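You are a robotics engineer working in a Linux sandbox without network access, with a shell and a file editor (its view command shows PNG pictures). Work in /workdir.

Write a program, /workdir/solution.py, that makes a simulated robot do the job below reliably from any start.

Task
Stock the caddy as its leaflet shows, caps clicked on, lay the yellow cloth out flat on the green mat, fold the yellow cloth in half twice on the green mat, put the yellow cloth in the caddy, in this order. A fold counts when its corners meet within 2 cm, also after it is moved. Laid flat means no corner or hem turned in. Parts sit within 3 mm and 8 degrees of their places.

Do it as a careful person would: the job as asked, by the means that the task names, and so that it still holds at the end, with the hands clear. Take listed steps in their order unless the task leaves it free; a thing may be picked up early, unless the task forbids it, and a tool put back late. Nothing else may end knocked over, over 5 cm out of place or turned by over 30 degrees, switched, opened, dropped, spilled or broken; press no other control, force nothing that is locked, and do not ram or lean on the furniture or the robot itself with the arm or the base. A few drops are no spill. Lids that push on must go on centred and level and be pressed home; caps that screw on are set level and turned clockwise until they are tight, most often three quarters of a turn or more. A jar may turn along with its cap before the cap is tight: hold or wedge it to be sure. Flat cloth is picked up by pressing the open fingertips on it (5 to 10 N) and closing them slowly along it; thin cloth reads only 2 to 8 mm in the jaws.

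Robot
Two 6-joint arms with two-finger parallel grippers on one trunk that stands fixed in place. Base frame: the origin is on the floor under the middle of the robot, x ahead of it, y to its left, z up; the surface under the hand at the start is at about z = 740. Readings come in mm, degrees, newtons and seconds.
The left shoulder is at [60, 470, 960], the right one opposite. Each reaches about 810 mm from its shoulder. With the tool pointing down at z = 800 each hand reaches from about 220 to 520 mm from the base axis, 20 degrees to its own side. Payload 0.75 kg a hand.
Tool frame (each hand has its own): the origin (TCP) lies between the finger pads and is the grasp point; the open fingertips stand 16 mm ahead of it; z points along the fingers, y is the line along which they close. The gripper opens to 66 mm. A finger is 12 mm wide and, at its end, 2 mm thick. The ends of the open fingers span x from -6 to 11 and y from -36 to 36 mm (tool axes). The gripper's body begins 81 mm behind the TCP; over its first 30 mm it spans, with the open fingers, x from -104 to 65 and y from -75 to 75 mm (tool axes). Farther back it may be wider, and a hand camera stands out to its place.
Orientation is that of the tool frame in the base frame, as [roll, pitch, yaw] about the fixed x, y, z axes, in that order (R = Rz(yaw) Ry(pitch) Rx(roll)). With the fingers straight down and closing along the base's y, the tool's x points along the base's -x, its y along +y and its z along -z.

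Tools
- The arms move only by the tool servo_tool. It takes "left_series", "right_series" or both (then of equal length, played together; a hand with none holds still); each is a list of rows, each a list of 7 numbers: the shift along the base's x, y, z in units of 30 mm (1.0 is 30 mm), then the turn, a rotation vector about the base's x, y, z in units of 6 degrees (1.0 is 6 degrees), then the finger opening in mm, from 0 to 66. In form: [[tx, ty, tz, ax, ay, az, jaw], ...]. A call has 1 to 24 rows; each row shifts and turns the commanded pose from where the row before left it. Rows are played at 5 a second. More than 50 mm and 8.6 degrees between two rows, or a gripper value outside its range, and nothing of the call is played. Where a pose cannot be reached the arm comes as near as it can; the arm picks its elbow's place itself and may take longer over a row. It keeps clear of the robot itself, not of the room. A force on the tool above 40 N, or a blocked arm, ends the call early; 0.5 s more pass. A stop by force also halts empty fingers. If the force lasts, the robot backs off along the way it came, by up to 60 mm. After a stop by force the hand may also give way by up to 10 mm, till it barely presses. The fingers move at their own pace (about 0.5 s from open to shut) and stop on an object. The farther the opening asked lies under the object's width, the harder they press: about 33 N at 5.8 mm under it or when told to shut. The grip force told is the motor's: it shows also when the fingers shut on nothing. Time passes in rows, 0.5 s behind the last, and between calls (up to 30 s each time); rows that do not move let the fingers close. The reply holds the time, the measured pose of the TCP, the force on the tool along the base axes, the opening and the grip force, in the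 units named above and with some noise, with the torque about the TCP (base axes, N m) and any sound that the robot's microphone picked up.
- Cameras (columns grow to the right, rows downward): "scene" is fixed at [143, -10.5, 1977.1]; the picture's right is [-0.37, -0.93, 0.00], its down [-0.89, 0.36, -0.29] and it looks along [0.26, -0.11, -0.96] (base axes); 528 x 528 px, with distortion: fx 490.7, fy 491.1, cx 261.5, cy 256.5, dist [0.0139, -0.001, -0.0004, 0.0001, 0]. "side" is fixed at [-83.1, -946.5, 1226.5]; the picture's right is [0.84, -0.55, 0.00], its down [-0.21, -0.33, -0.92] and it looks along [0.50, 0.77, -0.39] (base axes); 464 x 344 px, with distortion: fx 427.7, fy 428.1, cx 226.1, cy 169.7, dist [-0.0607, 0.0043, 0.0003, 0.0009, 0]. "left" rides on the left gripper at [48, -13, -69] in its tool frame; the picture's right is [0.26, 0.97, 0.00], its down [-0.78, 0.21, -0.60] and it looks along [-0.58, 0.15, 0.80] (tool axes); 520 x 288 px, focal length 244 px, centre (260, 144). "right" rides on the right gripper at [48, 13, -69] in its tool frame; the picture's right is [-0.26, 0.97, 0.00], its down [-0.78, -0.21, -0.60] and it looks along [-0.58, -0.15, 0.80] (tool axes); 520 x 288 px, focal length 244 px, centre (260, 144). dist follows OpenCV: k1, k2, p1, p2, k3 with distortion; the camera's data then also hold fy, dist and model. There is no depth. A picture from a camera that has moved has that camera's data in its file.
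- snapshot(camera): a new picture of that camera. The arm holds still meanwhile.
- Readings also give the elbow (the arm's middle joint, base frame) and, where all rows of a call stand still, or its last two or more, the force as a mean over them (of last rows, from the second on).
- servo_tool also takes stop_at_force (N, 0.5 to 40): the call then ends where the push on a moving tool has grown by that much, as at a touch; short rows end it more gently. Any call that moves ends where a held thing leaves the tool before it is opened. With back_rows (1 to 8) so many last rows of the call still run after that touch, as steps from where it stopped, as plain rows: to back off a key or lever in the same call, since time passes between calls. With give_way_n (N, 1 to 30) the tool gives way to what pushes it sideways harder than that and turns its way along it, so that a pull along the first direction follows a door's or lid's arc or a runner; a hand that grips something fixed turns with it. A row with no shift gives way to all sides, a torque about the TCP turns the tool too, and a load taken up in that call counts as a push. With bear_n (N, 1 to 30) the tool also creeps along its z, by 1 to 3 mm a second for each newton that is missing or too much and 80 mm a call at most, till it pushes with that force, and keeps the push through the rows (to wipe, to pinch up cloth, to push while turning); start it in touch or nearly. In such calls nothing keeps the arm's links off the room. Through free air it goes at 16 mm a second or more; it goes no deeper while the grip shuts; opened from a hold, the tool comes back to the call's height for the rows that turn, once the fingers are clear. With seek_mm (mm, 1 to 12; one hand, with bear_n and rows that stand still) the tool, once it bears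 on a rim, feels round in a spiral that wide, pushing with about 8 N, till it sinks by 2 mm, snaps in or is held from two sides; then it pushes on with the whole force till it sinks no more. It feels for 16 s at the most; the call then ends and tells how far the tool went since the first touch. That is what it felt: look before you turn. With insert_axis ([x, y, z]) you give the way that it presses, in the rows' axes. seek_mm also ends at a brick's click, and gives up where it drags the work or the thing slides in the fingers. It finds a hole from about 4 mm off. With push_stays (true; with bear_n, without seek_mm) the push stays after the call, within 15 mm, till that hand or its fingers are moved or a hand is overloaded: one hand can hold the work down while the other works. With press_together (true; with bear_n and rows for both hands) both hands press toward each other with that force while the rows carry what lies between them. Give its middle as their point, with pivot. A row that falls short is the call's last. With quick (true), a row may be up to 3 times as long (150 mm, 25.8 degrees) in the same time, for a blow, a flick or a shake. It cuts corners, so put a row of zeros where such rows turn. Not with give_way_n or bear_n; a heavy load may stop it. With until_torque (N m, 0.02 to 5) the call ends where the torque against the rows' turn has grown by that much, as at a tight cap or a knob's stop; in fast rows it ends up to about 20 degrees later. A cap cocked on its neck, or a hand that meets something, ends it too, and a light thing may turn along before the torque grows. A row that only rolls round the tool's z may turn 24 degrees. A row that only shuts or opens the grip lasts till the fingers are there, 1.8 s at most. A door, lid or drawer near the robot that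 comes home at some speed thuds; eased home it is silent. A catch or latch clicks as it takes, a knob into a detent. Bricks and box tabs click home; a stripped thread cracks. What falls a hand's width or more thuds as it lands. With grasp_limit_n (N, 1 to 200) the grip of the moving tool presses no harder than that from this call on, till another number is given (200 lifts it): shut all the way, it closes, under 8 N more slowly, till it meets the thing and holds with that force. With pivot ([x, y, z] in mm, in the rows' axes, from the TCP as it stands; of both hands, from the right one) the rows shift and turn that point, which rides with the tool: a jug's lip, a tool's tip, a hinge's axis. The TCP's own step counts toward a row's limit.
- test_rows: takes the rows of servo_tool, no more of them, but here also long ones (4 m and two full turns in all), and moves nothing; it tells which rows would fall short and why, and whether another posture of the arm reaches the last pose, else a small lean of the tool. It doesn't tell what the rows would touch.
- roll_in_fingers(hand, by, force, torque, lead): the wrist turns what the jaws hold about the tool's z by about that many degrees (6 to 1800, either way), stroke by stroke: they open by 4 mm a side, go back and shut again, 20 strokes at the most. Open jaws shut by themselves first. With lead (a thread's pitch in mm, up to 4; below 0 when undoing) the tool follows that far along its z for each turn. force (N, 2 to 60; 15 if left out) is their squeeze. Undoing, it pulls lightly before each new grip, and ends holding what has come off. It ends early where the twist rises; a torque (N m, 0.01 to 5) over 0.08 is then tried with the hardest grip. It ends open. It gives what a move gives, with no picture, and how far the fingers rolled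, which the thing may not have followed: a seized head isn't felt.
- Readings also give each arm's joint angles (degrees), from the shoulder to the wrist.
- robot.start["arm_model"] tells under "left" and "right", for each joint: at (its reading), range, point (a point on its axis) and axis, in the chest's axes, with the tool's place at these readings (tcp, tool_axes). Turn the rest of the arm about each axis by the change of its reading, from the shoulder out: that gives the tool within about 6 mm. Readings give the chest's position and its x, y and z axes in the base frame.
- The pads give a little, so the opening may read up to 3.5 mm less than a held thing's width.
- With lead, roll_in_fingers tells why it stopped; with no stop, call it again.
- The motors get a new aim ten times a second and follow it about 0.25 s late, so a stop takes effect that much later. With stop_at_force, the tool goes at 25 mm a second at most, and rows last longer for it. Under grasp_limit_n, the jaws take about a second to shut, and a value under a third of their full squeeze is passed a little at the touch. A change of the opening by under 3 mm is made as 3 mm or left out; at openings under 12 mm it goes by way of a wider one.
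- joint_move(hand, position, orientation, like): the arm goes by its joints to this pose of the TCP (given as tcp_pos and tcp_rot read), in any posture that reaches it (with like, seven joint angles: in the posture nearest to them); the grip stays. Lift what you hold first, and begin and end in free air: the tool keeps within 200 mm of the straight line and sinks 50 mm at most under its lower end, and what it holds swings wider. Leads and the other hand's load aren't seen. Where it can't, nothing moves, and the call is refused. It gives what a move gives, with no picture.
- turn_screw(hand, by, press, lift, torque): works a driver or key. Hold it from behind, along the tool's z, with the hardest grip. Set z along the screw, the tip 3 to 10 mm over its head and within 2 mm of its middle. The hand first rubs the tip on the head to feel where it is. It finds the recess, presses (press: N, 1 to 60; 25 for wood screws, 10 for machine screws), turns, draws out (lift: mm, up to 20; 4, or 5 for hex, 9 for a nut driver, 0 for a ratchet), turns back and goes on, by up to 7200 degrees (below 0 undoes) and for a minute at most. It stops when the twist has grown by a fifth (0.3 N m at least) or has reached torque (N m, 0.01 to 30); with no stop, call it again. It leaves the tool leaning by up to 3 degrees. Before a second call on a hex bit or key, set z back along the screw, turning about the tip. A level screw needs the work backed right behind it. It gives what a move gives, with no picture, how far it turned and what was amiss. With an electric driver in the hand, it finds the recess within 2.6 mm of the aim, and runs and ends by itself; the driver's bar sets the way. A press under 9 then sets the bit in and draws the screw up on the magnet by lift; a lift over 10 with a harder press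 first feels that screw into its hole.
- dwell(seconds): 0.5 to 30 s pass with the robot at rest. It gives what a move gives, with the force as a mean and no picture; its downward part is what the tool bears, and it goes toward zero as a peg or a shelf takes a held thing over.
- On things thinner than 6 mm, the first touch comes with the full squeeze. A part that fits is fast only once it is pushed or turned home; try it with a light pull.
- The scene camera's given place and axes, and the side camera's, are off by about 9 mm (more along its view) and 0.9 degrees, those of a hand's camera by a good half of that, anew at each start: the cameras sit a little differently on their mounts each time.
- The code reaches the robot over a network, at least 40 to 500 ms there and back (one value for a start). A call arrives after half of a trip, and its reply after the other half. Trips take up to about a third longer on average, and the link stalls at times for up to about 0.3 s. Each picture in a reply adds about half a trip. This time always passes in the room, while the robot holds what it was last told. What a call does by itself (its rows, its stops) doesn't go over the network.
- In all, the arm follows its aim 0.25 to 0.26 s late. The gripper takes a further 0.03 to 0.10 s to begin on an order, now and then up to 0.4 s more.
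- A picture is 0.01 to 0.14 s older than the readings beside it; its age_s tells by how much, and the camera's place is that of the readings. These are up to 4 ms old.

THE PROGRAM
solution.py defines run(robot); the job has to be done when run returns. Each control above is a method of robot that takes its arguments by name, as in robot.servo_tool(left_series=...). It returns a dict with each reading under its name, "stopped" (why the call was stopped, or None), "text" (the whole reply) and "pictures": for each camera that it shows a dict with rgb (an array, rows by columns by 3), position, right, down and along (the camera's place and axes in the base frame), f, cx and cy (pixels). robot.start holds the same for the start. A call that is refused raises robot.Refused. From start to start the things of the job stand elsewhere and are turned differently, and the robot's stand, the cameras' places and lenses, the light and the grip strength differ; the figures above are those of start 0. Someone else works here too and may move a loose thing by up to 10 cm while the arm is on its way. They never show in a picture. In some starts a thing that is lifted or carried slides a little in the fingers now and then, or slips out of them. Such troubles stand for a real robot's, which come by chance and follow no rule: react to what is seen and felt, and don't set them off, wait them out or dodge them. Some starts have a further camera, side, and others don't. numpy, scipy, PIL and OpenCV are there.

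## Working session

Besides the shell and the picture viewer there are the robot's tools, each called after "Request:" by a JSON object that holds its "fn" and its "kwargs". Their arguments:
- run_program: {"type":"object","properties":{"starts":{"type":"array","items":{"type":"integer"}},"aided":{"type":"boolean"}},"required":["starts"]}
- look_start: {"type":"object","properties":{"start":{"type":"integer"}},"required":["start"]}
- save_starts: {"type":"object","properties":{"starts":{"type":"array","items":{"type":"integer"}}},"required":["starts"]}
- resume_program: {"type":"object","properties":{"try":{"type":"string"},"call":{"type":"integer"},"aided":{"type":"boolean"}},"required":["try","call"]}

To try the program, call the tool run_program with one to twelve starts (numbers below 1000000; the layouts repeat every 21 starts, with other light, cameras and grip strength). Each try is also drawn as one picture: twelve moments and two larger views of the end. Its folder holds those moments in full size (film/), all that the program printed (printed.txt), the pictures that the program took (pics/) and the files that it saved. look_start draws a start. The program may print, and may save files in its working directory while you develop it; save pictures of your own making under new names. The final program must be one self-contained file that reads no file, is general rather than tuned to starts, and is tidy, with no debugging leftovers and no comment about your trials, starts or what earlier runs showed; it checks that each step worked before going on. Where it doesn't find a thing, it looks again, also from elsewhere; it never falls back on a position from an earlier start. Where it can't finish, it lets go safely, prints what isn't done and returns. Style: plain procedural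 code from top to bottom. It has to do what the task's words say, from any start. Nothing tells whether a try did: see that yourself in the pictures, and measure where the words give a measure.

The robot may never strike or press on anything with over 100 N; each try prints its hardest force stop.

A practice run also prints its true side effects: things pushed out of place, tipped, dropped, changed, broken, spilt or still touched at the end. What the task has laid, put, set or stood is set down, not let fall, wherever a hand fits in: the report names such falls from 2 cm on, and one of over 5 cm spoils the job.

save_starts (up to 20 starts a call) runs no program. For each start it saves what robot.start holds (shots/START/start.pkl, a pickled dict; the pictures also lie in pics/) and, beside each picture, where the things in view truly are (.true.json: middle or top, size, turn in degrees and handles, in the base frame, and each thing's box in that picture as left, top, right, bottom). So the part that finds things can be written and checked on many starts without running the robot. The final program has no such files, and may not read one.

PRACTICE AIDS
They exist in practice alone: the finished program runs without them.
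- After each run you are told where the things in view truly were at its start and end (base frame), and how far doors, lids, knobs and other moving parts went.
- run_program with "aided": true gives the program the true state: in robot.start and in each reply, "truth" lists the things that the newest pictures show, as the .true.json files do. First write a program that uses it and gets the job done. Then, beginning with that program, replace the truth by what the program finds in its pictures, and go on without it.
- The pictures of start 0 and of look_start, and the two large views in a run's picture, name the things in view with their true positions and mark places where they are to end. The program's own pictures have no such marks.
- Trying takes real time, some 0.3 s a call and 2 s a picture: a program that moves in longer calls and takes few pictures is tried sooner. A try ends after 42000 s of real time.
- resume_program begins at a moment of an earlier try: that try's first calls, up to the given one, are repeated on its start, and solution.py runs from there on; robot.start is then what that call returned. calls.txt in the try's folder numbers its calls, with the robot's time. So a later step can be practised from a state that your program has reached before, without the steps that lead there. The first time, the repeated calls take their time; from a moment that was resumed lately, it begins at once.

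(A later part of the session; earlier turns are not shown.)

```bash
cd /workdir && cat src/fold.py src/main.py
```

```text
# ---------------------------------------------------------------- spreading the cloth

TOP_OPENING = 46.0


def top_grips(hand, depth, tip, margin):
    """Pinches near a tip with both fingers well on the cloth, which take its top layer: cost, azimuth and pose of each."""
    places, grips = tip + grid(*[np.arange(-99, 100, 3)] * 2, 0), []
    for azimuth in radial(hand, tip) + np.arange(-120, 121, 15):
        ends = [side * TOP_OPENING / 2 * towards(azimuth + 90) for side in (-1, 1)]
        costs = np.linalg.norm(places - tip, axis=1) + sum(4 * np.maximum(0, margin - depth(places + end)) for end in ends)
        for lean in range(0, 41, 10):
            pose = tip_pose(places[costs.argmin()], azimuth, lean)
            grips.append((effort(hand, pose) + lean / 4 + (costs.min() - 45) / 3, azimuth, pose))
    return [grip for grip in grips if grip[0] < 100]


def tip_costs(outline, avoided):
    """The outline's tips: index, cost, and how nearly each lies at a place that is to be avoided (0 to 1)."""
    return [(i, cost + 25 * (outline[i, 0] < S["front"] + 6),
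             max((ramp(np.linalg.norm((outline[i] - place)[:2]), 105, 75) for place in avoided), default=0))
            for i, cost in tips_of(outline)]


def likely_hems(outline, area, avoided):
    """Pairs of tips, the likeliest ends of a hem first: cost and both indices.

    On a cloth that is nearly open, a short side is a hem with a fold across it, and holding that would keep the fold."""
    tips, pairs, per_mm_short = tip_costs(outline, avoided), [], 0.15 + 0.65 * ramp(area, 0.62, 0.72)
    for a, cost_a, stale_a in tips:
        for b, cost_b, stale_b in tips:
            line = outline[b] - outline[a]
            length = np.linalg.norm(line)
            if 165 < length < SIDE + 18:
                off = np.cross(np.roll(outline, -a, 0)[:(b - a) % len(outline)] - outline[a], line)[:, 2] / length
                unlike_hem = min(0.7 * off.max() - 0.15 * off.min(), 60) + per_mm_short * abs(SIDE - length)
                (least, corner), (most, _) = sorted([(cost_a, a), (cost_b, b)])
                halving = unit(outline[corner - 20] + outline[(corner + 20) % len(outline)] - 2 * outline[corner])
                diagonal = ramp(abs(halving @ line) / length, 0.88, 0.96) * ramp(least, 35, 20)
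                pairs.append((unlike_hem + 1.4 * least + 0.6 * most + 40 * diagonal
                              + 60 * stale_a * stale_b + 14 * (stale_a + stale_b), a, b))
    return sorted(pairs)


def best_pair(chart, avoided, margin):
    """Poses for both hands at the likeliest ends of a hem that they can reach, or None."""
    outline, depth, known, lowest, best = outline_of(chart), depth_map(chart), {}, 260, None
    for cost, *ends in likely_hems(outline, area_of(chart), avoided)[:10]:
        for left, right in (ends, ends[::-1]):
            along = unit(outline[right] - outline[left])
            if cost < lowest and along[1] < 0.35:
                options = []
                for (hand, side), i in zip(LEFTWARD.items(), (left, right)):
                    if (hand, i) not in known:
                        known[hand, i] = top_grips(hand, depth, outline[i], margin)
                    options.append([(grip_cost + abs(wrap(azimuth - heading(side * along))) / 6, pose)
                                    for grip_cost, azimuth, pose in known[hand, i]])
                choices = [(cost + 0.4 * (a[0] + b[0]), {"left": a[1], "right": b[1]}) for a in options[0] for b in options[1]]
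                lowest, best = next((choice for choice in sorted(choices, key=lambda choice: choice[0])
                                     if choice[0] < lowest and keep_apart(choice[1])), (lowest, best))
    dbg("  hem", round(lowest), best is not None)
    return best


def best_tip(chart, avoided):
    """The pose for the one hand that best takes a tip of the cloth."""
    outline, depth = outline_of(chart), depth_map(chart)
    options = [(cost + 30 * stale + 0.7 * grip_cost + 60 * (hand == "right"), {hand: pose})
               for i, cost, stale in tip_costs(outline, avoided) for hand in HANDS
               for grip_cost, _, pose in top_grips(hand, depth, outline[i], 18)]
    if not options:
        raise Stuck("the cloth lies out of reach")
    return min(options, key=lambda option: option[0])[1]


def take_tips(poses):
    """Pinches the cloth at these poses, once more with a hand that has missed it. True if all hold it."""
    if not touch_down(poses, 6):
        return False
    close_on_cloth(poses)
    for hand, pose in poses.items():
        if not holds(hand):
            let_go([hand], TOP_OPENING + 8, 5)
            pinch({hand: pose}, 8)
    return all(holds(hand) for hand in poses)


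def trail_out(hand):
    """Lifts the cloth by the tip that one hand holds and trails it out on the mat beside the caddy."""
    tip, R = tip_of(hand), tool_pose(hand)[1]
    start = on_mat(112, max(165, -80 - S["caddy"][1]))
    if hand == "left":
        path = [place for place, _ in trail(start + 352 * towards(81), towards(81), 320)]
    else:
        path = [start + [60, 30, 220], start + [30, 90, 35]]
    poses = [carried(hand, place, tool_frame(radial(hand, place), 0)) for place in path]
    return go(hand, carried(hand, tip + 70 * UP, R), carried(hand, at(tip, TABLE + 220), R), *poses, step=32) and holds(hand)


def laying_way(direction, half):
    """The stations that lay the cloth out along a direction, within reach and clear of the stocked caddy, or None."""
    for travel in (145, 130, 115, 100):
        for aside in int(max(281, 146 + half)) + np.arange(0, 40, 8):
            way = [line_poses(place, 0, half) for place, _ in trail(on_mat(195 + travel * direction[0], aside), direction, 250)]
            p, R = way[-1]["right"]
            if R[2, 2] < -0.68 and clearance(GRIPPER @ R.T + p) > 11:
                return way
    return None


def lay_out(middle):
    """Lifts the cloth with both hands and lays it out, the held edge first. Returns the way it went, or None."""
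    line, yaw, half = held_line()
    away, shift, stations = (line - middle) @ towards(yaw) > 0, on_mat(175, 285) - line, []
    for share in np.linspace(0, 1, 6):
        frames = {hand: blend(tool_pose(hand), (line, LEVEL_HOLD[hand]), share)[1] for hand in HANDS}
        stations.append(line_poses(line + share * shift + (60 + 270 * share**0.5) * UP, yaw * (1 - share), half, frames))
    if not carry(stations):
        return None
    stretch()
    half = held_line()[2]
    direction = towards(0 if away and half < SIDE / 2 and laying_way(towards(0), half) else 180)
    way = laying_way(direction, half)
    return direction if way and carry(way, 26) and all(holds(hand) for hand in HANDS) else None


def smooth(corners, direction):
    """Draws the cloth against a direction by the two corners on that side, which pulls out the hem opposite."""
    pair = sorted(sorted(corners, key=lambda corner: corner @ direction)[:2], key=lambda corner: -corner[1])
    across, strokes = unit(pair[0] - pair[1]), {}
    length = 55 if direction[0] < 0 else np.clip(corners[:, 0].min() - S["front"], 20, 55)
    for (hand, side), corner in zip(LEFTWARD.items(), pair):
        start = corner + 24 * direction - 22 * side * across
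        strokes[hand] = start, start - length * direction + 10 * side * across
    slide(strokes)


def corner_tips(outline, corners):
    """The outline's points that stick out farthest towards the corners, and how far each falls short of the others."""
    tips = outline[np.argmax(outline @ (corners - corners.mean(0)).T, 0)]
    spans = np.linalg.norm(tips[:, None] - tips, axis=2).sum(1)
    return tips, np.maximum((np.median(spans) - spans) / 1.7, np.linalg.norm(corners - tips, axis=1))


def rub_corner(outline, corner, middle):
    """Rubs a blunt corner inwards, which rolls out what is tucked under it, and then outwards."""
    edge = outline[np.linalg.norm(outline - corner, axis=1).argmin()]
    inward = unit(edge - corner + 10 * unit(middle - corner))
    out = np.clip(edge[0] - S["front"] - 15, -2, 10)
    stroke = [edge + by * inward for by in (8, 2 * np.linalg.norm(edge - corner) + 26, -out)]
    dbg("  rub", corner.round(), np.linalg.norm(edge - corner).round(), edge.round())
    slide({min(HANDS, key=lambda hand: stance(hand, stroke, radial(hand, edge))): stroke}, 4)


def lift_and_lay(views, middle, chart, avoided, one_handed):
    """Takes the cloth by a hem, or else by one tip, and lays it down more open.

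    Returns the places to keep off next time, and the direction in which it was laid if both hands did so."""
    poses = not one_handed and best_pair(chart, avoided, 12 if area_of(chart) > 0.56 else 16) or best_tip(chart, avoided)
    dbg("  grips", [(h, (p + R @ FINGERTIP).round()[:2], round(heading(np.cross(R[:, 1], UP)))) for h, (p, R) in poses.items()])
    swing({hand: PARKED[hand] for hand in HANDS if hand not in poses})
    if not hover(poses, TOP_OPENING):
        return avoided + [pose[0] for pose in poses.values()], None
    if has_moved(views, middle, poses):
        return [], None
    if not take_tips(poses):
        missed = [pose[0] for hand, pose in poses.items() if not holds(hand)]
        let_go(poses)
        return avoided + missed, None
    direction = lay_out(middle) if len(poses) == 2 else None
    if direction is None and not (len(poses) == 1 and trail_out(*poses)):
        dbg("fold: dropped", [reading(h, "gripper_width") for h in HANDS])
        set_down(poses)
        return [], None
    held = [tip_of(hand) for hand in poses]
    let_go(poses)
    return held, direction


def out_of_square(corners):
    return abs(np.linalg.norm(corners[0] - corners[2]) - np.linalg.norm(corners[1] - corners[3]))


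def over_caddy(place):
    return (np.abs(to_caddy(place)[:2]) < CADDY_HIGH[:2] + 10).all()


def take_out_of_caddy(middle, attempt):
    """Pinches the cloth where it lies in the caddy, at another place with each attempt, and puts it back on the mat."""
    place = to_caddy(middle) + 60 * towards(90 + 137 * attempt)
    place = from_caddy(TRAY_MIDDLE + np.clip(place - TRAY_MIDDLE, -45, 45) * [1, 1, 0]) + 8 * UP
    poses = {"right": tip_pose(place, S["caddy"][2], 10)}
    swing({"left": PARKED["left"]})
    if hover(poses, OPEN) and pinch(poses, 10):
        go("right", shifted(tool_pose("right"), 230 * UP))
        trail_out("right")
    set_down(poses)


def spread_cloth():
    """Lays the cloth out flat. Returns its corners, with the views that show them."""
    avoided, direction, strokes, rubs, misses, near_misses = S.pop("spine", []), None, 0, 0, 0, 0
    for attempt in range(60):
        views, middle = find_cloth()
        chart = cloth_chart(views, middle, FLAT)
        area, outline = area_of(chart), outline_of(chart)
        corners, flaw = rectangle_of(outline)
        tips, gaps = corner_tips(outline, corners)
        shortfall, leeway = SIDE - sides_of(corners).min(), np.interp(near_misses, (0, 4, 16, 30), (0, 1.5, 2, 12))
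        report("see %d" % attempt); dbg("  area", round(area, 2), "flaw", round(flaw, 1), sides_of(corners).round(), sides_of(tips).min().round(), gaps.round())
        square = sides_of(tips).min() > SIDE - 11 - leeway and out_of_square(corners) < 20 + leeway
        if square and flaw < 7.5 + 1.4 * leeway and np.abs(middle - on_mat(185, 285)).max() < 75:
            return corners, views
        if LOG.t > S["until"]: break  # dev
        near_misses += area > 0.94
        if area > 0.9 and shortfall < 12 and gaps.max() > 8 and rubs < 4 and (strokes or direction is None):
            rub_corner(outline, corners[gaps.argmax()], middle)
            rubs += 1
        elif direction is not None and shortfall < 80 and area > (0.7, 0.88, 0.88, 2)[strokes]:
            smooth(corners, direction * (-1)**strokes)
            strokes += 1
        elif over_caddy(middle):
            take_out_of_caddy(middle, attempt)
        else:
            misses = 0 if area > 0.58 else misses + 1
            chart = chart if area > 0.78 else cloth_chart(views, middle, HEAPED)
            heaped = area < 0.4 and not avoided
            avoided, direction = lift_and_lay(views, middle, chart, avoided, heaped or misses % 7 == 6)
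            strokes = rubs = 0
    raise Stuck("the cloth could not be laid out flat")


# ---------------------------------------------------------------- folding the cloth and putting it away

END_OPENING, SCOOP_OPENING = 56.0, 36.0


def side_of(corners, azimuth):
    """The middle of the side that faces an azimuth, and the direction from there into the cloth."""
    middles = (corners + np.roll(corners, -1, 0)) / 2
    i = np.argmax(middles @ towards(azimuth))
    return middles[i], unit(middles[i - 2] - middles[i])


def into_caddy(view):
    """The view with the caddy's walls left out, and with its pale floor standing in for the mat."""
    feet = from_caddy(np.array([[-1, -1, 0], [1, -1, 0], [1, 1, 0], [-1, 1, 0]]) * (CADDY_HIGH - 2))
    walls = [np.vstack([ends, ends + CADDY_HIGH[2] * UP]) for ends in np.stack([feet, np.roll(feet, 1, 0)], 1)]
    return dict(blanked(view, walls, 2), maps={"mat": colour_map(view, "pale")})


def overshoot(corners):
    """How far the second fold, if it has just been made, has carried the upper corners past the lower ones."""
    if "lower corner" not in S:
        return 0
    corner, along = S.pop("lower corner")
    return (corner - corners[np.linalg.norm(corners - corner, axis=1).argmin()]) @ along


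def see_folded(folds):
    """Looks at the cloth. Returns its corners and the views if it lies folded so many times with its edges flush."""
    views, middle = find_cloth()
    height = 2 + 4 * folds
    if over_caddy(middle):
        views, height = [into_caddy(view) for view in views], height + TRAY_MIDDLE[2]
    corners, flaw = rectangle_of(outline_of(cloth_chart(views, middle, (height,))))
    sides = np.sort(sides_of(corners)) - SIDE / np.array([2, 2, folds, folds])
    if folds == 1:
        excess = flaw - 10.5, -8 - sides.min(), sides[1] - 9, sides[3] - 14
    else:
        excess = flaw - 14, -13 - sides.min(), sides.max() - 16, overshoot(corners) - 14.5
    report("FOLD%d" % folds); dbg("  area", 0, "flaw", round(flaw, 1), sides_of(corners).round(), corners[:, :2].round().tolist(), np.round(excess))
    return (corners, views) if max(excess) < S["leeway"] else None


def ready(poses, opening, corners, views):
    """Brings these hands over their poses. True if they have got there and the cloth still lies where it was seen."""
    swing({hand: PARKED[hand] for hand in HANDS if hand not in poses})
    return hover(poses, opening) and not has_moved(views, corners.mean(0), poses)


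def fold_first(corners, views):
    """Pinches the middles of both side hems, so that the halves hang together, and lays them down. True if laid."""
    poses = {}
    for hand, side in LEFTWARD.items():
        edge, inward = side_of(corners, 90 * side)
        place = edge + 14 * inward + 1.5 * towards(0)
        poses[hand] = tip_pose(place, heading(inward), stance(hand, [place], heading(inward))[1])
    if not ready(poses, PINCH_OPENING, corners, views):
        return False
    if not pinch(poses):
        let_go(HANDS)
        return False
    line, yaw, half = held_line()
    end = at([S["front"] + 48, max(0.4 * S["front"] + 16, S["caddy"][1] + 290)], TABLE)
    way = [line_poses(place, 0, half + 1, {hand: turn([0, -tilt, 0]) @ LEVEL_HOLD[hand] for hand in HANDS})
           for place, tilt in trail(end, towards(180), 125, 20, 70)]
    level = {hand: turn(yaw * UP) @ LEVEL_HOLD[hand] for hand in HANDS}
    laid = (carry([line_poses(line + height * UP, yaw, half + 1, level) for height in (80, 165)] + way[:1], 24)
            and carry(way[1:], 20) and all(holds(hand) for hand in HANDS))
    shots()
    if laid:
        S["spine"] = [tip_of(hand) for hand in HANDS]
        let_go(HANDS)
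    else:
        set_down(HANDS)
    return laid


def end_grip(end, along):
    """For the left hand's pinch across the middle of the strip's end: its cost, its lean and its pose.

    The inner finger stands on the cloth, and a slight tilt brings the outer one down on the mat."""
    across = np.cross(along, UP)
    place = end + 18 * along + 6 * across
    cost, lean = min((lean + effort("left", tip_pose(place, heading(across), lean)), lean) for lean in range(0, 36, 5))
    p, R = tip_pose(place + 2 * UP, heading(across), lean)
    return cost, lean, pose_with(FINGERTIP, p + R @ FINGERTIP, turn(4.5 * across) @ R)


def take_end(pose, along):
    """Pins both layers with the inner finger and sweeps their hems up against it with the outer one. True if they are held."""
    if touch_down({"left": pose}, 2):
        shift_with_fingers("left", 20 * along - UP, np.arange(SHUT, END_OPENING - 3, 4)[::-1], grasp_limit_n=200)
        still(["left"], [SHUT] * 2)
        dbg("pinch", [("left", tip_of("left"), reading("left", "gripper_width"))])
    if not holds("left"):
        let_go(["left"])
    return holds("left")


def fold_second(corners, views):
    """Takes the strip's right end by both hems and turns it over onto the left end. True if turned."""
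    (end, along), far = side_of(corners, -90), side_of(corners, 90)[0]
    across = np.cross(along, UP)
    cost, lean, pose = end_grip(end, along)
    if cost > 150 or not ready({"left": pose}, END_OPENING, corners, views) or not take_end(pose, along):
        return False
    start = at(tip_of("left"), TABLE)
    goal = far - 26 * along + ((start - end) @ across + 4) * across
    report("pinched"); dbg("  lean", lean, "tip", (start - end).round(1), "end", end.round(), "far", far.round())
    # Too much lean would bring the tilted hand in line with the forearm, where the wrist cannot follow.
    arc = [carried("left", start + share * (goal - start) + height * UP,
                   turn(-tilt * across) @ turn(max(0, lean - 8) * min(1, 3 * share) * along) @ pose[1])
           for share, height, tilt in ((0.08, 40, 10), (0.28, 72, 25), (0.5, 80, 40), (0.72, 66, 50), (0.9, 38, 50), (1, 20, 50))]
    bared = np.array([end + a * along + b * across for a in range(10, 46, 5) for b in range(-55, 56, 10)])
    both = go("left", *arc[:3], step=18) and holds("left") and shows_cloth(bared) < 0.15
    report("mid"); dbg("  left behind", shows_cloth(bared))
    if not (both and go("left", *arc[3:], step=18) and go("left", arc[-1]) and holds("left")):
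        dbg("fold: back")
        go("left", *arc[2::-1], shifted(pose, 14 * UP), step=18)
        let_go(["left"])
        return False
    shots(); report("over"); dbg("  tip", tip_of("left"), tip_of("left") - goal)
    shift_with_fingers("left", -20 * tool_pose("left")[1][:, 1], (11, 21, 31, 41))
    go("left", shifted(tool_pose("left"), 55 * along), step=12)
    lift_off(["left"])
    shots(); report("open")
    S["lower corner"], S["spine"] = (max(corners, key=lambda corner: corner @ (across - along)), along), []
    return True


def tilted(azimuth, tilt):
    """Fingers one above the other, tilted from straight down towards an azimuth, with the motor to the right of it."""
    return turn(tilt * towards(azimuth - 90)) @ tool_frame(azimuth - 90, 0)


def scoop(corners, views):
    """Slips the right hand's lower finger just under the folded edge and takes all four layers. True if it holds them."""
    edge, inward = side_of(corners, -90)
    lower = FINGERTIP + [0, -SCOOP_OPENING / 2, 0]
    S["askew"] = min(range(0, -33, -8), key=lambda by: -by / 3 + effort(
        "right", pose_with(lower, edge + 12 * inward, tilted(heading(inward) + by, 50))))
    R = tilted(heading(inward) + S["askew"], 50)
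    poses = {"right": pose_with(lower, edge - 10 * inward, R)}
    p = poses["right"][0]
    dbg("  scoop", S["askew"], strain("right", shifted(poses["right"], 20 * inward)), wrist_span("right", poses["right"]), clearance(GRIPPER @ R.T + p))
    if clearance(GRIPPER @ R.T + p) < 4 or not ready(poses, SCOOP_OPENING, corners, views):
        return False
    if touch_down(poses, 3):
        for _ in range(2):
            p, R = tool_pose("right")
            go("right", (p + (edge + 9 * inward - p - R @ lower) * [1, 1, 0], R), step=8, push=-0.5 * UP)
        dbg("  scooped", tool_pose("right")[0] + tool_pose("right")[1] @ lower - edge)
        if close_on_cloth(poses):
            return True
    let_go(poses)
    return False


def draw_into_caddy(views):
    """Trails the held pad over the caddy's wall and lays it on the floor inside. True if it was held to the end."""
    caddy, score = search_caddy(views[0], S["caddy"], 120)
    dbg("  caddy", caddy - S["caddy"], round(score, 2))
    if score > 0.7 and np.linalg.norm((caddy - S["caddy"])[:2]) > 14:
        S["caddy"] = caddy
    tip, azimuth = tip_of("right"), S["caddy"][2] + 90
    stations = [(tip - 25 * towards(azimuth) + 20 * UP, 50)] + [
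        (from_caddy(np.array([TRAY_MIDDLE[0], y, height])), tilt)
        for y, height, tilt in ((min(to_caddy(tip)[1] - 110, 150), 72, 48), (10, 72, 42), (-25, 58, 36), (-52, 38, 30), (-64, 24, 30))]
    way = [carried("right", place, turn(-10 * towards(azimuth) * (i > 1)) @ tilted(azimuth + S["askew"], tilt))
           for i, (place, tilt) in enumerate(stations)]
    done = go("right", *way[:2], step=20)
    shots(); report("hang")
    done = done and go("right", *way[2:], step=16) and holds("right")
    shots(); report("laid"); dbg("  tip", to_caddy(tip_of("right")))
    if done:
        let_go(["right"], 24)
    else:
        set_down(["right"])
    return done


def lies_in_caddy(corners):
    return (np.abs(to_caddy(corners) - TRAY_MIDDLE)[:, :2] < TRAY_HALF + 5).all()


def put_in_caddy(corners, views):
    return lies_in_caddy(corners) or scoop(corners, views) and draw_into_caddy(views)


def again_until(step, seen, look_again):
    """Tries a step on the cloth as it was seen, and while it fails, on the cloth as it is seen anew. True if it worked."""
    for _ in range(3):
        if not seen or step(*seen):
            return bool(seen)
        seen = look_again()
    return False


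def stow_cloth():
    """Lays the cloth flat, folds it twice and puts it in the caddy; begins anew if a fold turns out askew."""
    for leeway in (0, 1, 2, 4, 8, 16):
        S["leeway"] = leeway
        if (again_until(fold_first, spread_cloth(), spread_cloth)
                and again_until(fold_second, see_folded(1), lambda: see_folded(1))
                and again_until(put_in_caddy, see_folded(2), lambda: see_folded(2))):
            seen = see_folded(2)
            if seen and lies_in_caddy(seen[0]):
                return
        dbg("fold: AGAIN")
    raise Stuck("the cloth could not be folded neatly and put in the caddy")

# ---------------------------------------------------------------- the job

def prepare():
    """Finds the caddy, calibrates both arms and the scene camera on it, and finds the parts."""
    for unsure, needed in ((135, 3), (210, 3), (330, 2)):
        swing(PARKED, OPEN)
        first_sight(look("scene"), (520.0, -150.0, 0.0), 330)
        views = []
        for hand in ("right", "left"):
            seen, fitting = calibrate(hand, unsure * (hand == "right"))
            if fitting < needed:
                break
            views += seen + survey(hand)
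            swing({hand: PARKED[hand]})
        else:
            S["leaflet"] = S["caddy"][0] + 158
            learn_scene()
            return note_parts(views)
    raise Stuck("the caddy was not found")


def run(robot):
    begin(robot)
    try:
        prepare()
        for name in PROFILES:
            stock(name)
        rise("right", 930)
        stow_cloth()
        print("The caddy is stocked, and the cloth lies folded in it.")
    except Stuck as problem:
        left_over = [name for name in PROFILES if name not in S["seated"]] + ["cloth"]
        print(f"Not finished: {problem}. Still to be put in the caddy: {', '.join(left_over)}.")
    try:
        for hand in HANDS:
            rise(hand, 930)
        swing(PARKED, OPEN)
    except Stuck as problem:
        print(f"The hands could not be drawn back: {problem}.")
```

```bash
cd /workdir && cat src/stock.py
```

```text
# ---------------------------------------------------------------- stocking the caddy

HOLES = {"bottle": (101.5, 69.5), "tube": (101.5, 21.7), "brush": (101.5, -20), "puffer": (101.5, -67.3)}
CLOSES = {"lid": "tube", "cap": "bottle"}
SEAT_HEIGHT = {"bottle": 4, "tube": 4, "brush": 4, "puffer": 4, "lid": 76, "cap": 90}  # of the foot, over the mat
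ENTRY_HEIGHT = {"bottle": 26, "tube": 26, "brush": 26, "puffer": 26, "lid": 87, "cap": 110}
GRIP_HEIGHT = {"bottle": 60, "tube": 60, "brush": 62, "puffer": 50, "lid": 10, "cap": 12}
GRIP_FORCE = {"bottle": 25, "tube": 20, "brush": 25, "puffer": 28, "lid": 28, "cap": 28}
SQUEEZED = {"puffer": (31, 72)}  # heights between which the grip changes a part's outline
PAD = np.array([4.0, 0, 8])  # the middle of the pads, in the tool's frame
CARRY_HEIGHT = 122.0
EARLY = 6.5  # a part that stops so far above its seat's mouth hangs lower in the fingers than it looked
PART_VIEWS = {"right": [((380, -430, 1020), 0, -20), ((360, -240, 1020), 20, -22), ((350, -100, 985), 50, -8)],
              "left": [((335, 90, 1010), -45, -22)]}


def seat_of(name):
    return from_caddy(np.array([*HOLES[CLOSES.get(name, name)], SEAT_HEIGHT[name]], float))


def grip_width(name, across=0):
    if name == "brush":
        return 2 * (section(name, 50)[0] if across else BRUSH_HALF_WIDTH)
    return 2 * section(name, GRIP_HEIGHT[name])[0]


def gripper_pieces(opening):
    """Points all over each finger and each block of the gripper's body, in the tool's frame."""
    fingers = [np.array([[x, side * (opening / 2 + share * min(2 + 0.48 * d, 23)), TIP - d] for d in range(0, 85, 4)
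                         for x in np.linspace(max(-0.42 * d, -29), min(10 + 0.27 * d, 27), 3 + d // 10)
                         for share in (0.1, 1)]) for side in (-1, 1)]
    blocks = [(np.linspace(-32, 22, 5), np.linspace(-76, 76, 13), (-68, -97)),
              (np.linspace(35, 66, 3), np.linspace(-5, 28, 3), (-66, -90)),
              (np.linspace(-106, -40, 5), np.linspace(-48, 48, 7), (-92, -135))]
    return fingers + [np.vstack([grid(xs, ys, z) for z in zs]) for xs, ys, zs in blocks]


def clearance(points, but=None):
    """The least distance from these points to the caddy, its leaflet and the parts."""
    local = to_caddy(points)
    outside, inside = np.max(np.abs(local) - CADDY_HIGH, 1), np.min(TRAY_HALF - np.abs(local - TRAY_MIDDLE)[:, :2], 1)
    gaps = [np.maximum(outside, inside), S["leaflet"] + 0.3 * local[:, 2] - points[:, 0]]
    for name, foot in [*S["feet"].items(), *((name, seat_of(name)) for name in S["seated"])]:
        if name not in (but, CLOSES.get(but)):
            heights, radii, _ = zip(*PROFILES[name])
            z = points[:, 2] - foot[2]
            radius = BRUSH_HALF_WIDTH if name == "brush" else np.interp(z, heights, radii)
            gaps.append(np.maximum(np.linalg.norm((points - foot)[:, :2], axis=1) - radius, z - heights[-1]))
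    return np.min(gaps)


def strain(hand, pose):
    """How awkward a pose is for an arm: 0 when easy, over 100 when out of the question."""
    q, span = joints_at(hand, pose), wrist_span(hand, pose)
    return (200 * (not within_limits(hand, q) or span > 594) + max(0, span - 560) / 4 + max(0, 30 - abs(q[4]))
            + max(0, abs(q[3]) - 40) / 4 + max(0, abs(q[5]) - 110) / 4)


def would_reach(hand, poses):
    last, rows = tool_pose(hand), []
    for pose in poses:
        rows.append([*((pose[0] - last[0]) / 30).tolist(), *(turn_vector(pose[1] @ last[1].T) / 6).tolist(), OPEN])
        last = pose
    return not any("fall short" in key for key in call("test_rows", **{hand + "_series": rows}))


def grip_pose(name, foot, azimuth, lean):
    return pose_with(PAD, foot + GRIP_HEIGHT[name] * UP, tool_frame(azimuth, lean))


def grip_cost(name, foot, azimuth, lean, opening, rise):
    pose = grip_pose(name, foot, azimuth, lean)
    points = np.vstack(gripper_pieces(opening)) @ pose[1].T + pose[0]
    to_heap = np.linalg.norm(points[points[:, 2] < TABLE + 35, None, :2] - S["heap"][:, :2], axis=2)
    return (max(strain("right", pose), strain("right", shifted(pose, rise * UP)))
            + 4 * max(0, 7 - clearance(points, name)) + max(0, 12 - np.min(to_heap, initial=99))
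            + abs(wrap(azimuth - radial("right", foot))) / 40)


def plan_grips(name, foot, yaw):
    """Ways to carry a part to its seat, best first: lean, azimuth at the pick, azimuth at the seat, width held."""
    seat, plans = seat_of(name), []
    for lean in (0, 8, 14, 20, 26, 32, 38, 44):
        if name == "brush":
            pairs = [(yaw + k + flip, S["caddy"][2] + k, grip_width(name, k)) for k in (0, 90, -90) for flip in (-180, 0, 180)]
        else:
            azimuth = min(range(-45, 91, 15), key=lambda a: grip_cost(name, seat, a, lean, grip_width(name) + 6, 50))
            pairs = [(a, azimuth, grip_width(name)) for a in radial("right", foot) + np.arange(-90, 91, 15)]
        plans += [(grip_cost(name, foot, pick, lean, width + 16, CARRY_HEIGHT) + abs(lean - 18) / 6
                   + grip_cost(name, seat, place, lean, width + 6, 50), lean, pick, place, width)
                  for pick, place, width in pairs]
    dbg("plans", [np.round(p, 1).tolist() for p in sorted(plans)[:2]])
    return [plan[1:] for plan in sorted(plans) if plan[0] < 200]


def note_heap(views):
    """Notes where on the mat the crumpled cloth lies."""
    places = grid(np.arange(250, 720, 10), S["caddy"][1] + np.arange(-200, 520, 10), TABLE + 4)
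    free = np.array([sample(view["free"], project(view, places), order=0) for view in views])
    cloth = np.array([sample(colour_map(view, "cloth"), project(view, places)) for view in views])
    S["heap"] = places[(cloth * free).sum(0) > 0.75 * free.sum(0) + 0.2]


def note_parts(views):
    feet = {name: find_part(name, views) for name in PROFILES if name not in S["seated"]}
    S["feet"] = {name: foot for name, foot in feet.items() if foot is not None}
    note_heap(views)


def survey(hand, aside=0.0):
    return [look_from(hand, (np.add(place, (0, aside, 0)), tool_frame(azimuth, lean)))
            for place, azimuth, lean in PART_VIEWS[hand]]


def look_round(attempt):
    """Finds anew the parts that are still on the mat, from other places with each attempt."""
    views = []
    for hand in ("right", "left"):
        views += survey(hand, (40.0, 0.0, -60.0)[attempt % 3])
        swing({hand: PARKED[hand]})
    note_parts(views + [look("scene")])


def rise(hand, z):
    pose = tool_pose(hand)
    if pose[0][2] < z:
        go(hand, (at(pose[0], z), pose[1]))


def descend(hand, pose, stages):
    """Comes down on a pose in stages, each of which puts right what the last one missed."""
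    for height in stages:
        if not go(hand, shifted(pose, height * UP), step=26):
            return False
    return True


def pick_part(name, attempt):
    """Takes a standing part. Returns its pose in the tool's frame and the yaw it is to get, or None."""
    foot = S["feet"][name]
    middle = foot + height_of(name) / 2 * UP
    azimuth, least = radial("right", foot) + (0, 30, -30)[attempt % 3], max(0.38 - 0.04 * attempt, 0.26)
    first = look_from("right", viewpoint("right", middle, azimuth, 5, 200, 890))
    by_colour, score = search_part(name, [first], foot, 15)
    x, fit = max((fit_standing(name, [first], start) for start in (foot, by_colour)), key=lambda found: found[1])
    dbg("first", name, x, round(score, 2), round(fit, 2))
    if score < 0.25 or fit < least:
        return None
    foot = S["feet"][name] = at(x, TABLE)
    for lean, azimuth, place, width in plan_grips(name, foot, x[2])[:8]:
        grip = grip_pose(name, foot, azimuth, lean)
        above = shifted(grip, (height_of(name) + 32 - GRIP_HEIGHT[name]) * UP)
        high = at(grip[0], max(890, above[0][2])), grip[1]
        if would_reach("right", [high, grip]):
            break
    else:
        return None
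    swing({"right": high})
    go("right", above, above)
    second = look("right")
    (x2, fit), yaw = fit_part(name, [second], standing, np.array([8, 8, 10.0]), x, (14, 8, 4, 2.5)), x[2]
    x, both = fit_part(name, [first, second], standing, np.array([8, 8, 10.0]), x2, (4, 2.5))
    dbg("second", x2, round(fit, 2), x, round(both, 2), lean, round(azimuth), place)
    if fit < least:
        return None
    if name == "brush":
        azimuth += x[2] - yaw
    grip = grip_pose(name, at(x, TABLE), azimuth, lean)
    S["jaw"]["right"] = min(width + 16, OPEN)
    if not descend("right", grip, (30, 12, 0)):
        return None
    dbg("off", tool_pose("right")[0] - grip[0])
    still(["right"], [0], grasp_limit_n=GRIP_FORCE[name])
    dbg("width", reading("right", "gripper_width"), reading("right", "grasp_force"))
    if abs(reading("right", "gripper_width") - width + 1.5) > 7:
        still(["right"], [min(width + 16, OPEN)])
        return None
    p, R = tool_pose("right")
    yaw = x[2] if name == "brush" else azimuth
    held = (at(x, TABLE) - p) @ R * [1, 0, 1], R.T @ turn([0, 0, yaw])
    return held, yaw + place - azimuth - S["caddy"][2]


def tool_for(held, foot, yaw):
    return pose_with(held[0], foot, turn([0, 0, yaw]) @ held[1].T)


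def held_pose(held):
    p, R = tool_pose("right")
    return p + R @ held[0], R @ held[1]


def blanked(view, pieces, margin):
    """The view with these convex pieces, each a set of points, left out."""
    hidden = np.zeros(view["free"].shape, np.uint8)
    for points in pieces:
        cv2.fillConvexPoly(hidden, cv2.convexHull(np.clip(project(view, points), -3000, 3000).astype(np.int32)), 1)
    return dict(view, free=view["free"] * (1 - cv2.dilate(hidden, np.ones((2 * margin + 1,) * 2, np.uint8))))


def without(view, poses):
    """The view with these parts, given with their poses, left out."""
    stacks = [rings(name, 20) @ R.T + p for name, (p, R) in poses.items()]
    return blanked(view, [np.vstack(pair) for stack in stacks for pair in zip(stack, stack[1:])], 3)


def without_gripper(view, hand, margin):
    if view["name"] == hand:
        return view
    p, R = tool_pose(hand)
    return blanked(view, [points @ R.T + p for points in gripper_pieces(reading(hand, "gripper_width"))], margin)


def in_front(view, pose, but=None):
    """The poses of the seated parts that are nearer to the camera than a pose."""
    poses = {name: (seat_of(name), turn([0, 0, S["caddy"][2]])) for name in S["seated"] if name != but}
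    distance = np.linalg.norm((pose[0] - view["t"])[:2])
    return {name: other for name, other in poses.items()
            if np.linalg.norm((other[0] - view["t"])[:2]) < distance - 20 or CLOSES.get(name, "") == but}


def hole_rims():
    """Samples of the rims of the rack's empty holes, in the caddy's frame."""
    out = [np.zeros((0, 9))]
    for name in set(HOLES) - set(S["seated"]):
        corners = rings(name)[0] + 0.5 * np.array([towards(a) for a in np.arange(0, 360, 7.5)])
        if name == "brush":
            corners = np.array([[7.5, 13.5, 0], [-7.5, 13.5, 0], [-7.5, -13.5, 0], [7.5, -13.5, 0]])
        corners = corners[::2 if name != "brush" else 1] + at(HOLES[name], RACK_HIGH[2])
        out += [line_samples(a, b, np.cross(unit(b - a), UP), 2.5) for a, b in zip(corners, np.roll(corners, -1, 0))]
    return np.vstack(out)


def sunk(pose):
    """The heights on a part that the rack hides."""
    return -1, TABLE + RACK_HIGH[2] + 2 - pose[0][2]


def rack_edges(view, radius):
    """Edges of the caddy, of its empty holes and of the parts that stand in it, all placed in the room."""
    upright = turn([0, 0, S["caddy"][2]])
    seated = {name: (seat_of(name), upright) for name in S["seated"]}
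    bare = without(view, seated)
    points, pixels, normals = caddy_edges(bare, radius)
    edges = [(from_caddy(points), pixels, normals)]
    rims = hole_rims()
    rims = np.c_[from_caddy(rims[:, :3]), rims[:, 3:6] @ upright.T, rims[:, 6:] @ upright.T]
    if len(rims):
        pixels, normals, found = find_edges(bare, np.minimum(brightness(view), 90), rims, radius, 5)
        edges.append((rims[found, :3], pixels[found], normals[found]))
    for name, pose in seated.items():
        points, pixels, normals = part_edges(without(view, in_front(view, pose, name)), name, pose, radius,
                                             sunk(pose))[0]
        edges.append((points @ upright.T + pose[0], pixels, normals))
    return [np.vstack(column) for column in zip(*edges)]


def sight(name, held):
    """Sees the held part and the rack with both hands' cameras, and notes if the caddy has crept.

    Returns how the part lies in the fingers; the same with the arm's own error added, to steer by; and how much of the
    part's outline agrees."""
    still(["right"], [0])
    views, (p, R) = [look(hand) for hand in HANDS], tool_pose("right")
    grip = held[0] + held[1][:, 2] * GRIP_HEIGHT[name]

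    def in_tool(x):
        turned = turn([x[15], x[16], 0]) @ held[1] @ turn([0, 0, x[17]])
        return grip + x[12:15] - turned[:, 2] * GRIP_HEIGHT[name], turned

    def scene(x):
        fitted = [dict(view, R=view["R"] @ turn(y[:3]), t=view["t"] + y[3:] - at(x[18:], 0))
                  for view, y in zip(views, (x[:6], x[6:12]))]
        swivel = fitted[1]["R"] @ views[1]["R"].T
        foot, axes = in_tool(x)
        return fitted, (fitted[1]["t"] + swivel @ (p + R @ foot - views[1]["t"]), swivel @ R @ axes)

    def errors(x):
        fitted, (foot, axes) = scene(x)
        return (np.concatenate([edge_errors(view, *edges) for view, edges in zip(fitted, rack)]),
                np.concatenate([edge_errors(view, e[0] @ axes.T + foot, *e[1:]) for view, (e, _) in zip(fitted, part)]))

    start = x = np.r_[S.get("drift", np.zeros(12)), np.zeros(8)]
    drift = 1.0 if "drift" in S else 3.0
    spread = np.r_[[0.3] * 3, [2 * drift] * 3, [0.2] * 3, [drift] * 3, 2, 0.7, 3, 1.5, 4, 2.5, 1, 1]
    for radius in (10, 6, 4, 2.5, 2.5):
        fitted, pose = scene(x)
        rack = [rack_edges(without(without_gripper(view, "right", 4), {name: pose}), radius) for view in fitted]
        part = [part_edges(without(without_gripper(view, "right", 0), in_front(view, pose)), name, pose, radius, hidden)
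                for view, hidden in zip(fitted, (sunk(pose), SQUEEZED.get(name, sunk(pose))))]
        x = least_squares(lambda x: np.r_[0.5 * softened(np.concatenate(errors(x)), radius / 4), (x - start) / spread],
                          x, x_scale=spread, max_nfev=8).x
    fit = (np.abs(errors(x)[1]) < 1.3).sum() / max(sum(count for _, count in part), 25)
    S["drift"], S["caddy"] = x[:12] * np.repeat([0, 1, 0, 1], 3), S["caddy"] + at(x[18:], 0)
    S["FIT"], (foot, axes) = scene(np.r_[x[:18], 0, 0])
    dbg("sight", x, round(fit, 2), [len(e[0]) for e in rack], [len(e[0][0]) for e in part], name,
        "EST", foot + axes[:, 2] * height_of(name) / 2 - seat_of(name) - height_of(name) / 2 * UP, round(tilt(axes)), "TRUE", true_off(name))
    return in_tool(x), ((foot - p) @ R, R.T @ axes), fit


def tilt(axes):
    return np.degrees(np.arccos(min(axes[2, 2], 1.0)))


def caddy_agreement(view):
    """The share of the caddy's visible outline that is found where the caddy is thought to be."""
    view = without(without_gripper(view, "right", 5), {name: standing([*seat_of(name)[:2], 0]) for name in S["seated"]})
    fitted, edges = fitted_to_caddy(view, (8, 4, 2.5), (0.4, 0.4, 0.4, 3, 3, 3))
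    outline = from_caddy(box_outline(CADDY_LOW, CADDY_HIGH, to_caddy(view["t"]), 6)[:, :3])
    moved = np.linalg.norm(fitted["t"] - view["t"])
    share = len(edges[0]) / max(sample(view["free"], project(fitted, outline), order=0).sum(), 20)
    dbg("caddy agrees", round(share, 2), round(moved, 1))
    return share if moved < 9 else 0


def find_caddy(hand):
    """Finds the caddy anew after it has been moved."""
    middle = from_caddy(np.zeros(3))
    views = [without_gripper(look_from(hand, viewpoint(hand, middle, radial(hand, middle) + azimuth, 10, 450)), "right", 5)
             for azimuth in (-15, 5)]
    caddy = max((search_caddy(view, S["caddy"], 120) for view in views), key=lambda found: found[1])[0]
    for radius in (12, 8, 4, 2.5):
        edges = [caddy_edges(view, radius, caddy) for view in views]
        caddy = least_squares(lambda x: softened(np.concatenate(
            [edge_errors(view, from_caddy(e[0], x), *e[1:]) for view, e in zip(views, edges)] + [0.01 * (x - caddy)]),
            radius / 4), caddy).x
    dbg("caddy", S["caddy"], "->", caddy)
    S["caddy"] = caddy


def watch(name):
    """Brings the left hand's camera to bear on a part's seat, making sure of the caddy's place."""
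    for attempt in range(2):
        target = at(seat_of(name), TABLE + 0.5 * ENTRY_HEIGHT[name] + 20)
        view = look_from("left", viewpoint("left", target, radial("left", target) + 7, 24, 320, 920))
        if attempt or caddy_agreement(view) > 0.4:
            return
        find_caddy("left")


def mouth_of(name):
    """The mouth of a part's seat, and axes there: outwards from the shoulder, leftwards and up."""
    mouth = at(seat_of(name), TABLE + ENTRY_HEIGHT[name])
    return mouth, turn([0, 0, radial("right", mouth)])


def off_mouth(name, steer):
    mouth, axes = mouth_of(name)
    dbg("   at", (held_pose(steer)[0] - mouth) @ axes, reading("right", "contact_force"), S["sounds"])
    return (held_pose(steer)[0] - mouth) @ axes


def lead_foot(name, steer, *offsets, step=9):
    """Shifts the tool so that the held part's foot passes through these offsets from the mouth of its seat."""
    now, axes = off_mouth(name, steer), mouth_of(name)[1]
    go("right", *[shifted(tool_pose("right"), axes @ (offset - now)) for offset in np.array(offsets)], step=step, rest=1)
    return off_mouth(name, steer)


def upright_at(name, held, yaw, offset):
    mouth, axes = mouth_of(name)
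    return tool_for(held, mouth + axes @ offset, yaw + S["caddy"][2])


def insert(name, steer, yaw):
    """Lowers the part into its seat until it bears there. False if it has met the rim instead.

    A part for the rack lands a little short and slides outwards until it sinks in; a cap comes straight down."""
    depth, short = ENTRY_HEIGHT[name] - SEAT_HEIGHT[name], 0 if name in CLOSES else -2.5
    S["sounds"] = ""
    lead_foot(name, steer, (short - 2, -1, 6))
    for _ in range(3):
        off = lead_foot(name, steer, (short, 0, 2))
        if off[2] > EARLY:
            return False
        if abs(off[0] - short) < 1.6 and abs(off[1]) < 0.7:
            break
    off = lead_foot(name, steer, (short, 0, -2), (short / 2, 0, -3.5), (0, 0, -5))
    if off[2] > -3:
        off = lead_foot(name, steer, (0, -1.5, -3), (0, 1.5, -3), (0, 0, -3.5))
    if off[2] > -3:
        return False
    for height in (-0.6 * depth, -depth, -depth):
        if off[2] > 2 - depth:
            go("right", upright_at(name, steer, yaw, (0, 0, height)), step=9, rest=1)
            off = off_mouth(name, steer)
    if name in CLOSES and off[2] > 5 - depth:
        off = lead_foot(name, steer, *[(*(4 * towards(a)[:2]), off[2]) for a in range(0, 361, 60)], (0, 0, off[2] - 2))
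    return off[2] < (6 if name in CLOSES else 10) - depth and press(["right"], 4)


def press_until_snap(pose):
    """Bears down harder and harder until something snaps, or the tool sinks well below a pose. True if it has snapped."""
    for force in (12, 19, 26, 32):
        if S["jaw"]["right"] == 0 and reading("right", "gripper_width") > 9 and S["top press"]: break  # dev
        if "snap" not in S["sounds"] and tool_pose("right")[0][2] > pose[0][2] - 4:
            press(["right"], force)
            dbg("   press", force, tool_pose("right")[0] - pose[0], reading("right", "contact_force"), S["sounds"], true_off(S["name"]))
    press(["right"], 0)
    return "snap" in S["sounds"]


def click_on(name, held):
    """Presses home a cap or lid that sits on its neck: as it is held, and if it slides in the grip, with the fingertips.

    True if it has snapped on; otherwise it is taken again."""
    grip = tool_pose("right")
    on_top = pose_with(np.array([9, 0, TIP]), held_pose(held)[0] + (height_of(name) - 4) * UP, grip[1])
    S["name"] = name  # dev
    if press_until_snap(grip):
        return True
    release(name)
    still(["right"], [0])
    if descend("right", on_top, (22, 5)) and press_until_snap(on_top):
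        return True
    go("right", shifted(tool_pose("right"), 25 * UP))
    still(["right"], [grip_width(name) + 16])
    descend("right", grip, (22, 0))
    still(["right"], [0], grasp_limit_n=GRIP_FORCE[name])
    return False


def is_seated(name, steer):
    foot, axes = held_pose(steer)
    off = foot - seat_of(name)
    return np.linalg.norm(off[:2]) < 5.5 and off[2] < 11 and tilt(axes) < 8


def seat_part(name, held, yaw):
    """Brings the held part over its seat and sets it in. Returns how it lies in the fingers, and True if it is in."""
    go("right", upright_at(name, held, yaw, (-45, -20, CARRY_HEIGHT - ENTRY_HEIGHT[name])), step=30)
    watch(name)
    steer, aims = held, [(0, 0), (0, 0), (0, -2), (0, 2), (2, 0), (-2, 0), (1, -3.5), (1, 3.5)]
    for attempt in range(11):
        if reading("right", "gripper_width") < 4 or not aims:
            break
        off = off_mouth(name, steer)
        if off[2] < 10:
            lead_foot(name, steer, (*off[:2], 20), step=20)
            watch(name)
        go("right", *[upright_at(name, steer, yaw, offset) for offset in ((-26, -12, 26), (-10, -5, 13))], step=20)
        held, steer, fit = sight(name, held)
        if fit < 0.35 - 0.01 * attempt or off_mouth(name, steer)[2] < 6 or tilt(held_pose(steer)[1]) > 3.5 + attempt / 3:
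            continue
        aim = mouth_of(name)[1] @ at(aims.pop(0), 0) @ tool_pose("right")[1]
        if not insert(name, (steer[0] - aim, steer[1]), yaw):
            if off_mouth(name, steer)[2] > EARLY:
                held = held[0] - EARLY * held[1][:, 2], held[1]
            continue
        if name in CLOSES:
            seated = click_on(name, held)
        else:
            press(["right"], 0)
            held, steer, fit = sight(name, held)
            seated = fit > 0.3 and is_seated(name, steer)
        if seated:
            return held, True
    return held, False


def carry_height(held):
    go("right", shifted(tool_pose("right"), (TABLE + CARRY_HEIGHT - held_pose(held)[0][2]) * UP), step=30)


def release(name):
    still(["right"], [min(max(reading("right", "gripper_width"), grip_width(name)) + 12, OPEN)])
    go("right", shifted(tool_pose("right"), (height_of(name) - GRIP_HEIGHT[name] + 35) * UP), step=20)


def set_part(name, held, yaw):
    """Carries the held part to its seat and sets it in. If it will not go in, it is stood back where it was."""
    foot, axes = held_pose(held)
    S["feet"].pop(name)
    carry_height(held)
    held, seated = seat_part(name, held, yaw)
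    if seated:
        release(name)
        S["seated"].append(name)
    elif reading("right", "gripper_width") > 4:
        swing({"left": PARKED["left"]})
        carry_height(held)
        pose = tool_for(held, at(foot, TABLE), heading(axes[:, 0]))
        descend("right", pose, (CARRY_HEIGHT, 30, 10, 0))
        release(name)
    return seated


def stock(name):
    for attempt in range(6):
        rise("right", 890)
        if attempt or name not in S["feet"]:
            look_round(attempt)
        got = name in S["feet"] and pick_part(name, attempt)
        done = got and set_part(name, *got)
        swing({"left": PARKED["left"]})
        if done:
            return
    raise Stuck(f"the {name} could not be put in its place")
```

```bash
cd /workdir && cat exp/g1.py exp/g2.py exp/h2.py; cat b.sh build.py; cat cq.py kc.py
```

```text
NAMES=dict(bottle='blue spray bottle',tube='swab tube',brush='yellow dusting brush',puffer='red air puffer',cap='orange spray cap',lid='green swab lid')
KNOWN={}
def remember():
    for t in LOG.truth or []: KNOWN[t['name']]=t
def true_off(name):
    t,c=true(NAMES[name]),true('white cleaning')
    if t and c: return (np.array(t['centre'])-c['centre'])[:2]-HOLES[CLOSES.get(name,name)],t['centre'][2]-height_of(name)/2-740-SEAT_HEIGHT[name],t.get('tilt')
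def W(p):
    return from_caddy(np.array(p,float)-at(KNOWN['c0'],TABLE),KNOWN['caddy0'])
def report(tag):
    remember(); c=KNOWN.get('yellow cloth')
    if c and 'c0' in KNOWN: dbg(tag,W(c['own_corners']).round().astype(int).tolist(),c['lies_open'],c['top_z'],[reading(h,'gripper_width') for h in HANDS])
    else: dbg(tag,[[0,0,740]],0,740)
def shots():
    look('scene')
    try: look('side')
    except Stuck: pass
def setup(robot):
    begin(robot); remember(); prepare(); remember()
    if 'white cleaning caddy' in KNOWN: KNOWN['c0']=KNOWN['white cleaning caddy']['centre'][:2]; KNOWN['caddy0']=S['caddy'].copy()
def run(robot):
    setup(robot)
    k=int(robot.start['left_tcp_pos'][0]*10)%2
    S.update(until=1900); S['top press']=k; print('top press',k)
    for name in PROFILES:
        try: stock(name)
        except Stuck as e: print(e)
        dbg("DONE", name, true_off(name))
    rise("right", 930); print('stocked',S['seated'])
    try: stow_cloth(); print('stowed')
    except Stuck as e: print(e)
    swing(PARKED,OPEN); shots(); report('END')
def clear_parts():
    for n,full in NAMES.items():
        if full in KNOWN and KNOWN[full]['centre'][1]>KNOWN['c0'][1]+60:
            f=at(W(KNOWN[full]['centre']),TABLE); az=radial('right',f)
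            lean=next(l for l in range(0,50,5) if strain('right',shifted(grip_pose(n,f,az,l),110*UP))<100)
            g=grip_pose(n,f,az,lean); rise('right',900); swing({'right':(at(g[0],900),g[1])},OPEN); descend('right',g,(30,0)); still(['right'],[0]); rise('right',930)
            swing({'right':(np.array([480,S['caddy'][1]-230,900.]),tool_frame(0,0))}); still(['right'],[OPEN])
    rise('right',930); swing(PARKED,OPEN)
def cornerat(c,az): return max(c,key=lambda k:k@towards(az))
def closeups(seen,low=True):
    c=cornerat(seen[0],45)
    if low: peer_at(c-20*towards(45),[-1,-1,-0.8]); report('LOW')
    peer_at(c-25*towards(45),[-0.8,-1,-1.8]); report('TOP')
def run(robot):
    setup(robot); clear_parts(); S['seated'] = list(PROFILES); S['feet']={}
    S.update(until=620, leeway=12)
    try:
        while True:
            if not again_until(fold_first, spread_cloth(), spread_cloth): continue
            seen=see_folded(1)
            if not seen: continue
            peer_at(cornerat(seen[0],45)-15*towards(45),[-1,-1,-0.8]); report('LOW1L')
            peer_at(cornerat(seen[0],-45)-15*towards(-45),[-0.7,1,-0.7]); report('LOW1R')
            if again_until(fold_second, seen, lambda: see_folded(1)): break
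        S['leeway']=99; seen=see_folded(2); closeups(seen)
        again_until(put_in_caddy, seen, lambda: see_folded(2))
        seen=see_folded(2); closeups(seen,False)
        c=cornerat(seen[0],45)
        for k in range(2):
            a=c+np.array([-35,-55,8.]); stroke=[a,a+np.array([3,15,0.])]
            swing(PARKED,OPEN); slide({'right':stroke},4); swing(PARKED,OPEN); shots(); report('STROKE')
        closeups(seen,False)
    except Stuck as e: print(e)
    swing(PARKED, OPEN); shots(); report('END')
#!/bin/sh
# b.sh exp/x.py : library + experiment -> solution.py
cd /workdir; L=""; for m in kin cam motion calib survey parts stock cloth fold main; do [ -f src/$m.py ] && L="$L src/$m.py"; done
python3 build.py $L "$@"
python3 lint.py
import sys,pickle,base64
args=sys.argv[1:];extra=''
if '--resume' in args:
    i=args.index('--resume');rest=args[i+1:];args=args[:i];sts=[]
    for run,n in zip(rest[::2],map(int,rest[1::2])):
        with open(f'/workdir/runs/{run}/state.pkl','rb') as f:
            while True:
                try: k,v=pickle.load(f)
                except EOFError: break
                if k<=n: st=v
        sts.append((float([l for l in open(f'/workdir/runs/{run}/calls.txt') if l.split()[0]==str(n)][0].split()[1]),st))
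    extra=f'\n_STATE={base64.b64encode(pickle.dumps(sts))!r}\n'
s=''.join(open(f).read()+'\n' for f in args)+extra+open('/workdir/devlog.py').read()
compile(s,'solution.py','exec')
open('/workdir/solution.py','w').write(s)
import sys,re,subprocess
for st in sys.argv[2:]:
    out=subprocess.run(['python3','cs.py',sys.argv[1],st],capture_output=True,text=True).stdout.split('\n')
    print('== start',st); line=''
    for l in out:
        m=re.match(r'(\d+) (see \d+|gave up|FOLD\d|END|hang|laid) (\[\[.*\]\]) ([\d.]+) ([\d.]+)',l)
        if m:
            if line: print(line)
            z=[int(c.split()[2])-740 for c in m[3].strip('[]').split('|')]
            line=f'{m[1]} {m[2]} {m[4]} top{float(m[5])-740:.0f} '+(str(z) if m[2].startswith(('see','gave')) else m[3])
        elif ' area ' in l: line+=' fl'+l.split()[4]
        elif ' hem ' in l: line+=' hem '+'/'.join(l.split()[2:4])
        elif ' pinch ' in l: line+=' '+' '.join(a[0].upper()+b for a,b in re.findall(r'(left|right) \(\[.*?\]\) ([\d.]+)',l))
        elif ' slid ' in l: line+=' slid'
        elif 'STOP' in l and 'held thing' not in l: line+=' STOP'
        elif 'stretched' in l: line+=' str'+l.split()[-1]
        elif ' lost ' in l and l.split()[-1]!='0': line+=' lost'+l.split()[-1]
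        elif ' width ' in l or 'transfer' in l or 'fold' in l: line+=' '+' '.join(l.split()[1:])
    print(line)
# kc.py RUN:START:from:to:corner ... : hand-camera close-ups of one true corner
from offl import *
import sys,os
ims=[];lab=[]
for spec in sys.argv[1:]:
    r,st,a,b,k=spec.split(':');V,K=views_of(f'runs/{r}_start{st}',['left','right'],int(a),int(b));got=[]
    for v in V:
        c=[t for t in v['truth'] or [] if t['name']=='yellow cloth']
        if not c: continue
        q=from_caddy(np.array(c[0]['own_corners'])-at(K['c0'],TABLE),K.get('caddy0'))[int(k)];d=(q-v['t'])@v['R'][:,2];u=project(v,q)
        if d<50 or not(15<u[0]<505 and 15<u[1]<273) or not v['free'][int(u[1]),int(u[0])]: continue
        s=-110/(55*v['f'][0]/d);M=np.array([[s,0,110-u[0]*s],[0,s,110-u[1]*s]]);im=cv2.warpAffine(v['rgb'],M,(220,220),flags=cv2.INTER_CUBIC);dots(im,(110,110),(255,0,0),1.5)
        got.append((d,v['n'],im,f"{st} n{v['n']} {d:.0f}"))
    got=sorted(sorted(got,key=lambda g:g[0])[:int(os.environ.get('N',7))],key=lambda g:g[1])
    ims+=[g[2] for g in got];lab+=[g[3] for g in got]
montage(ims,'v/a.jpg',cols=7,labels=lab)
```

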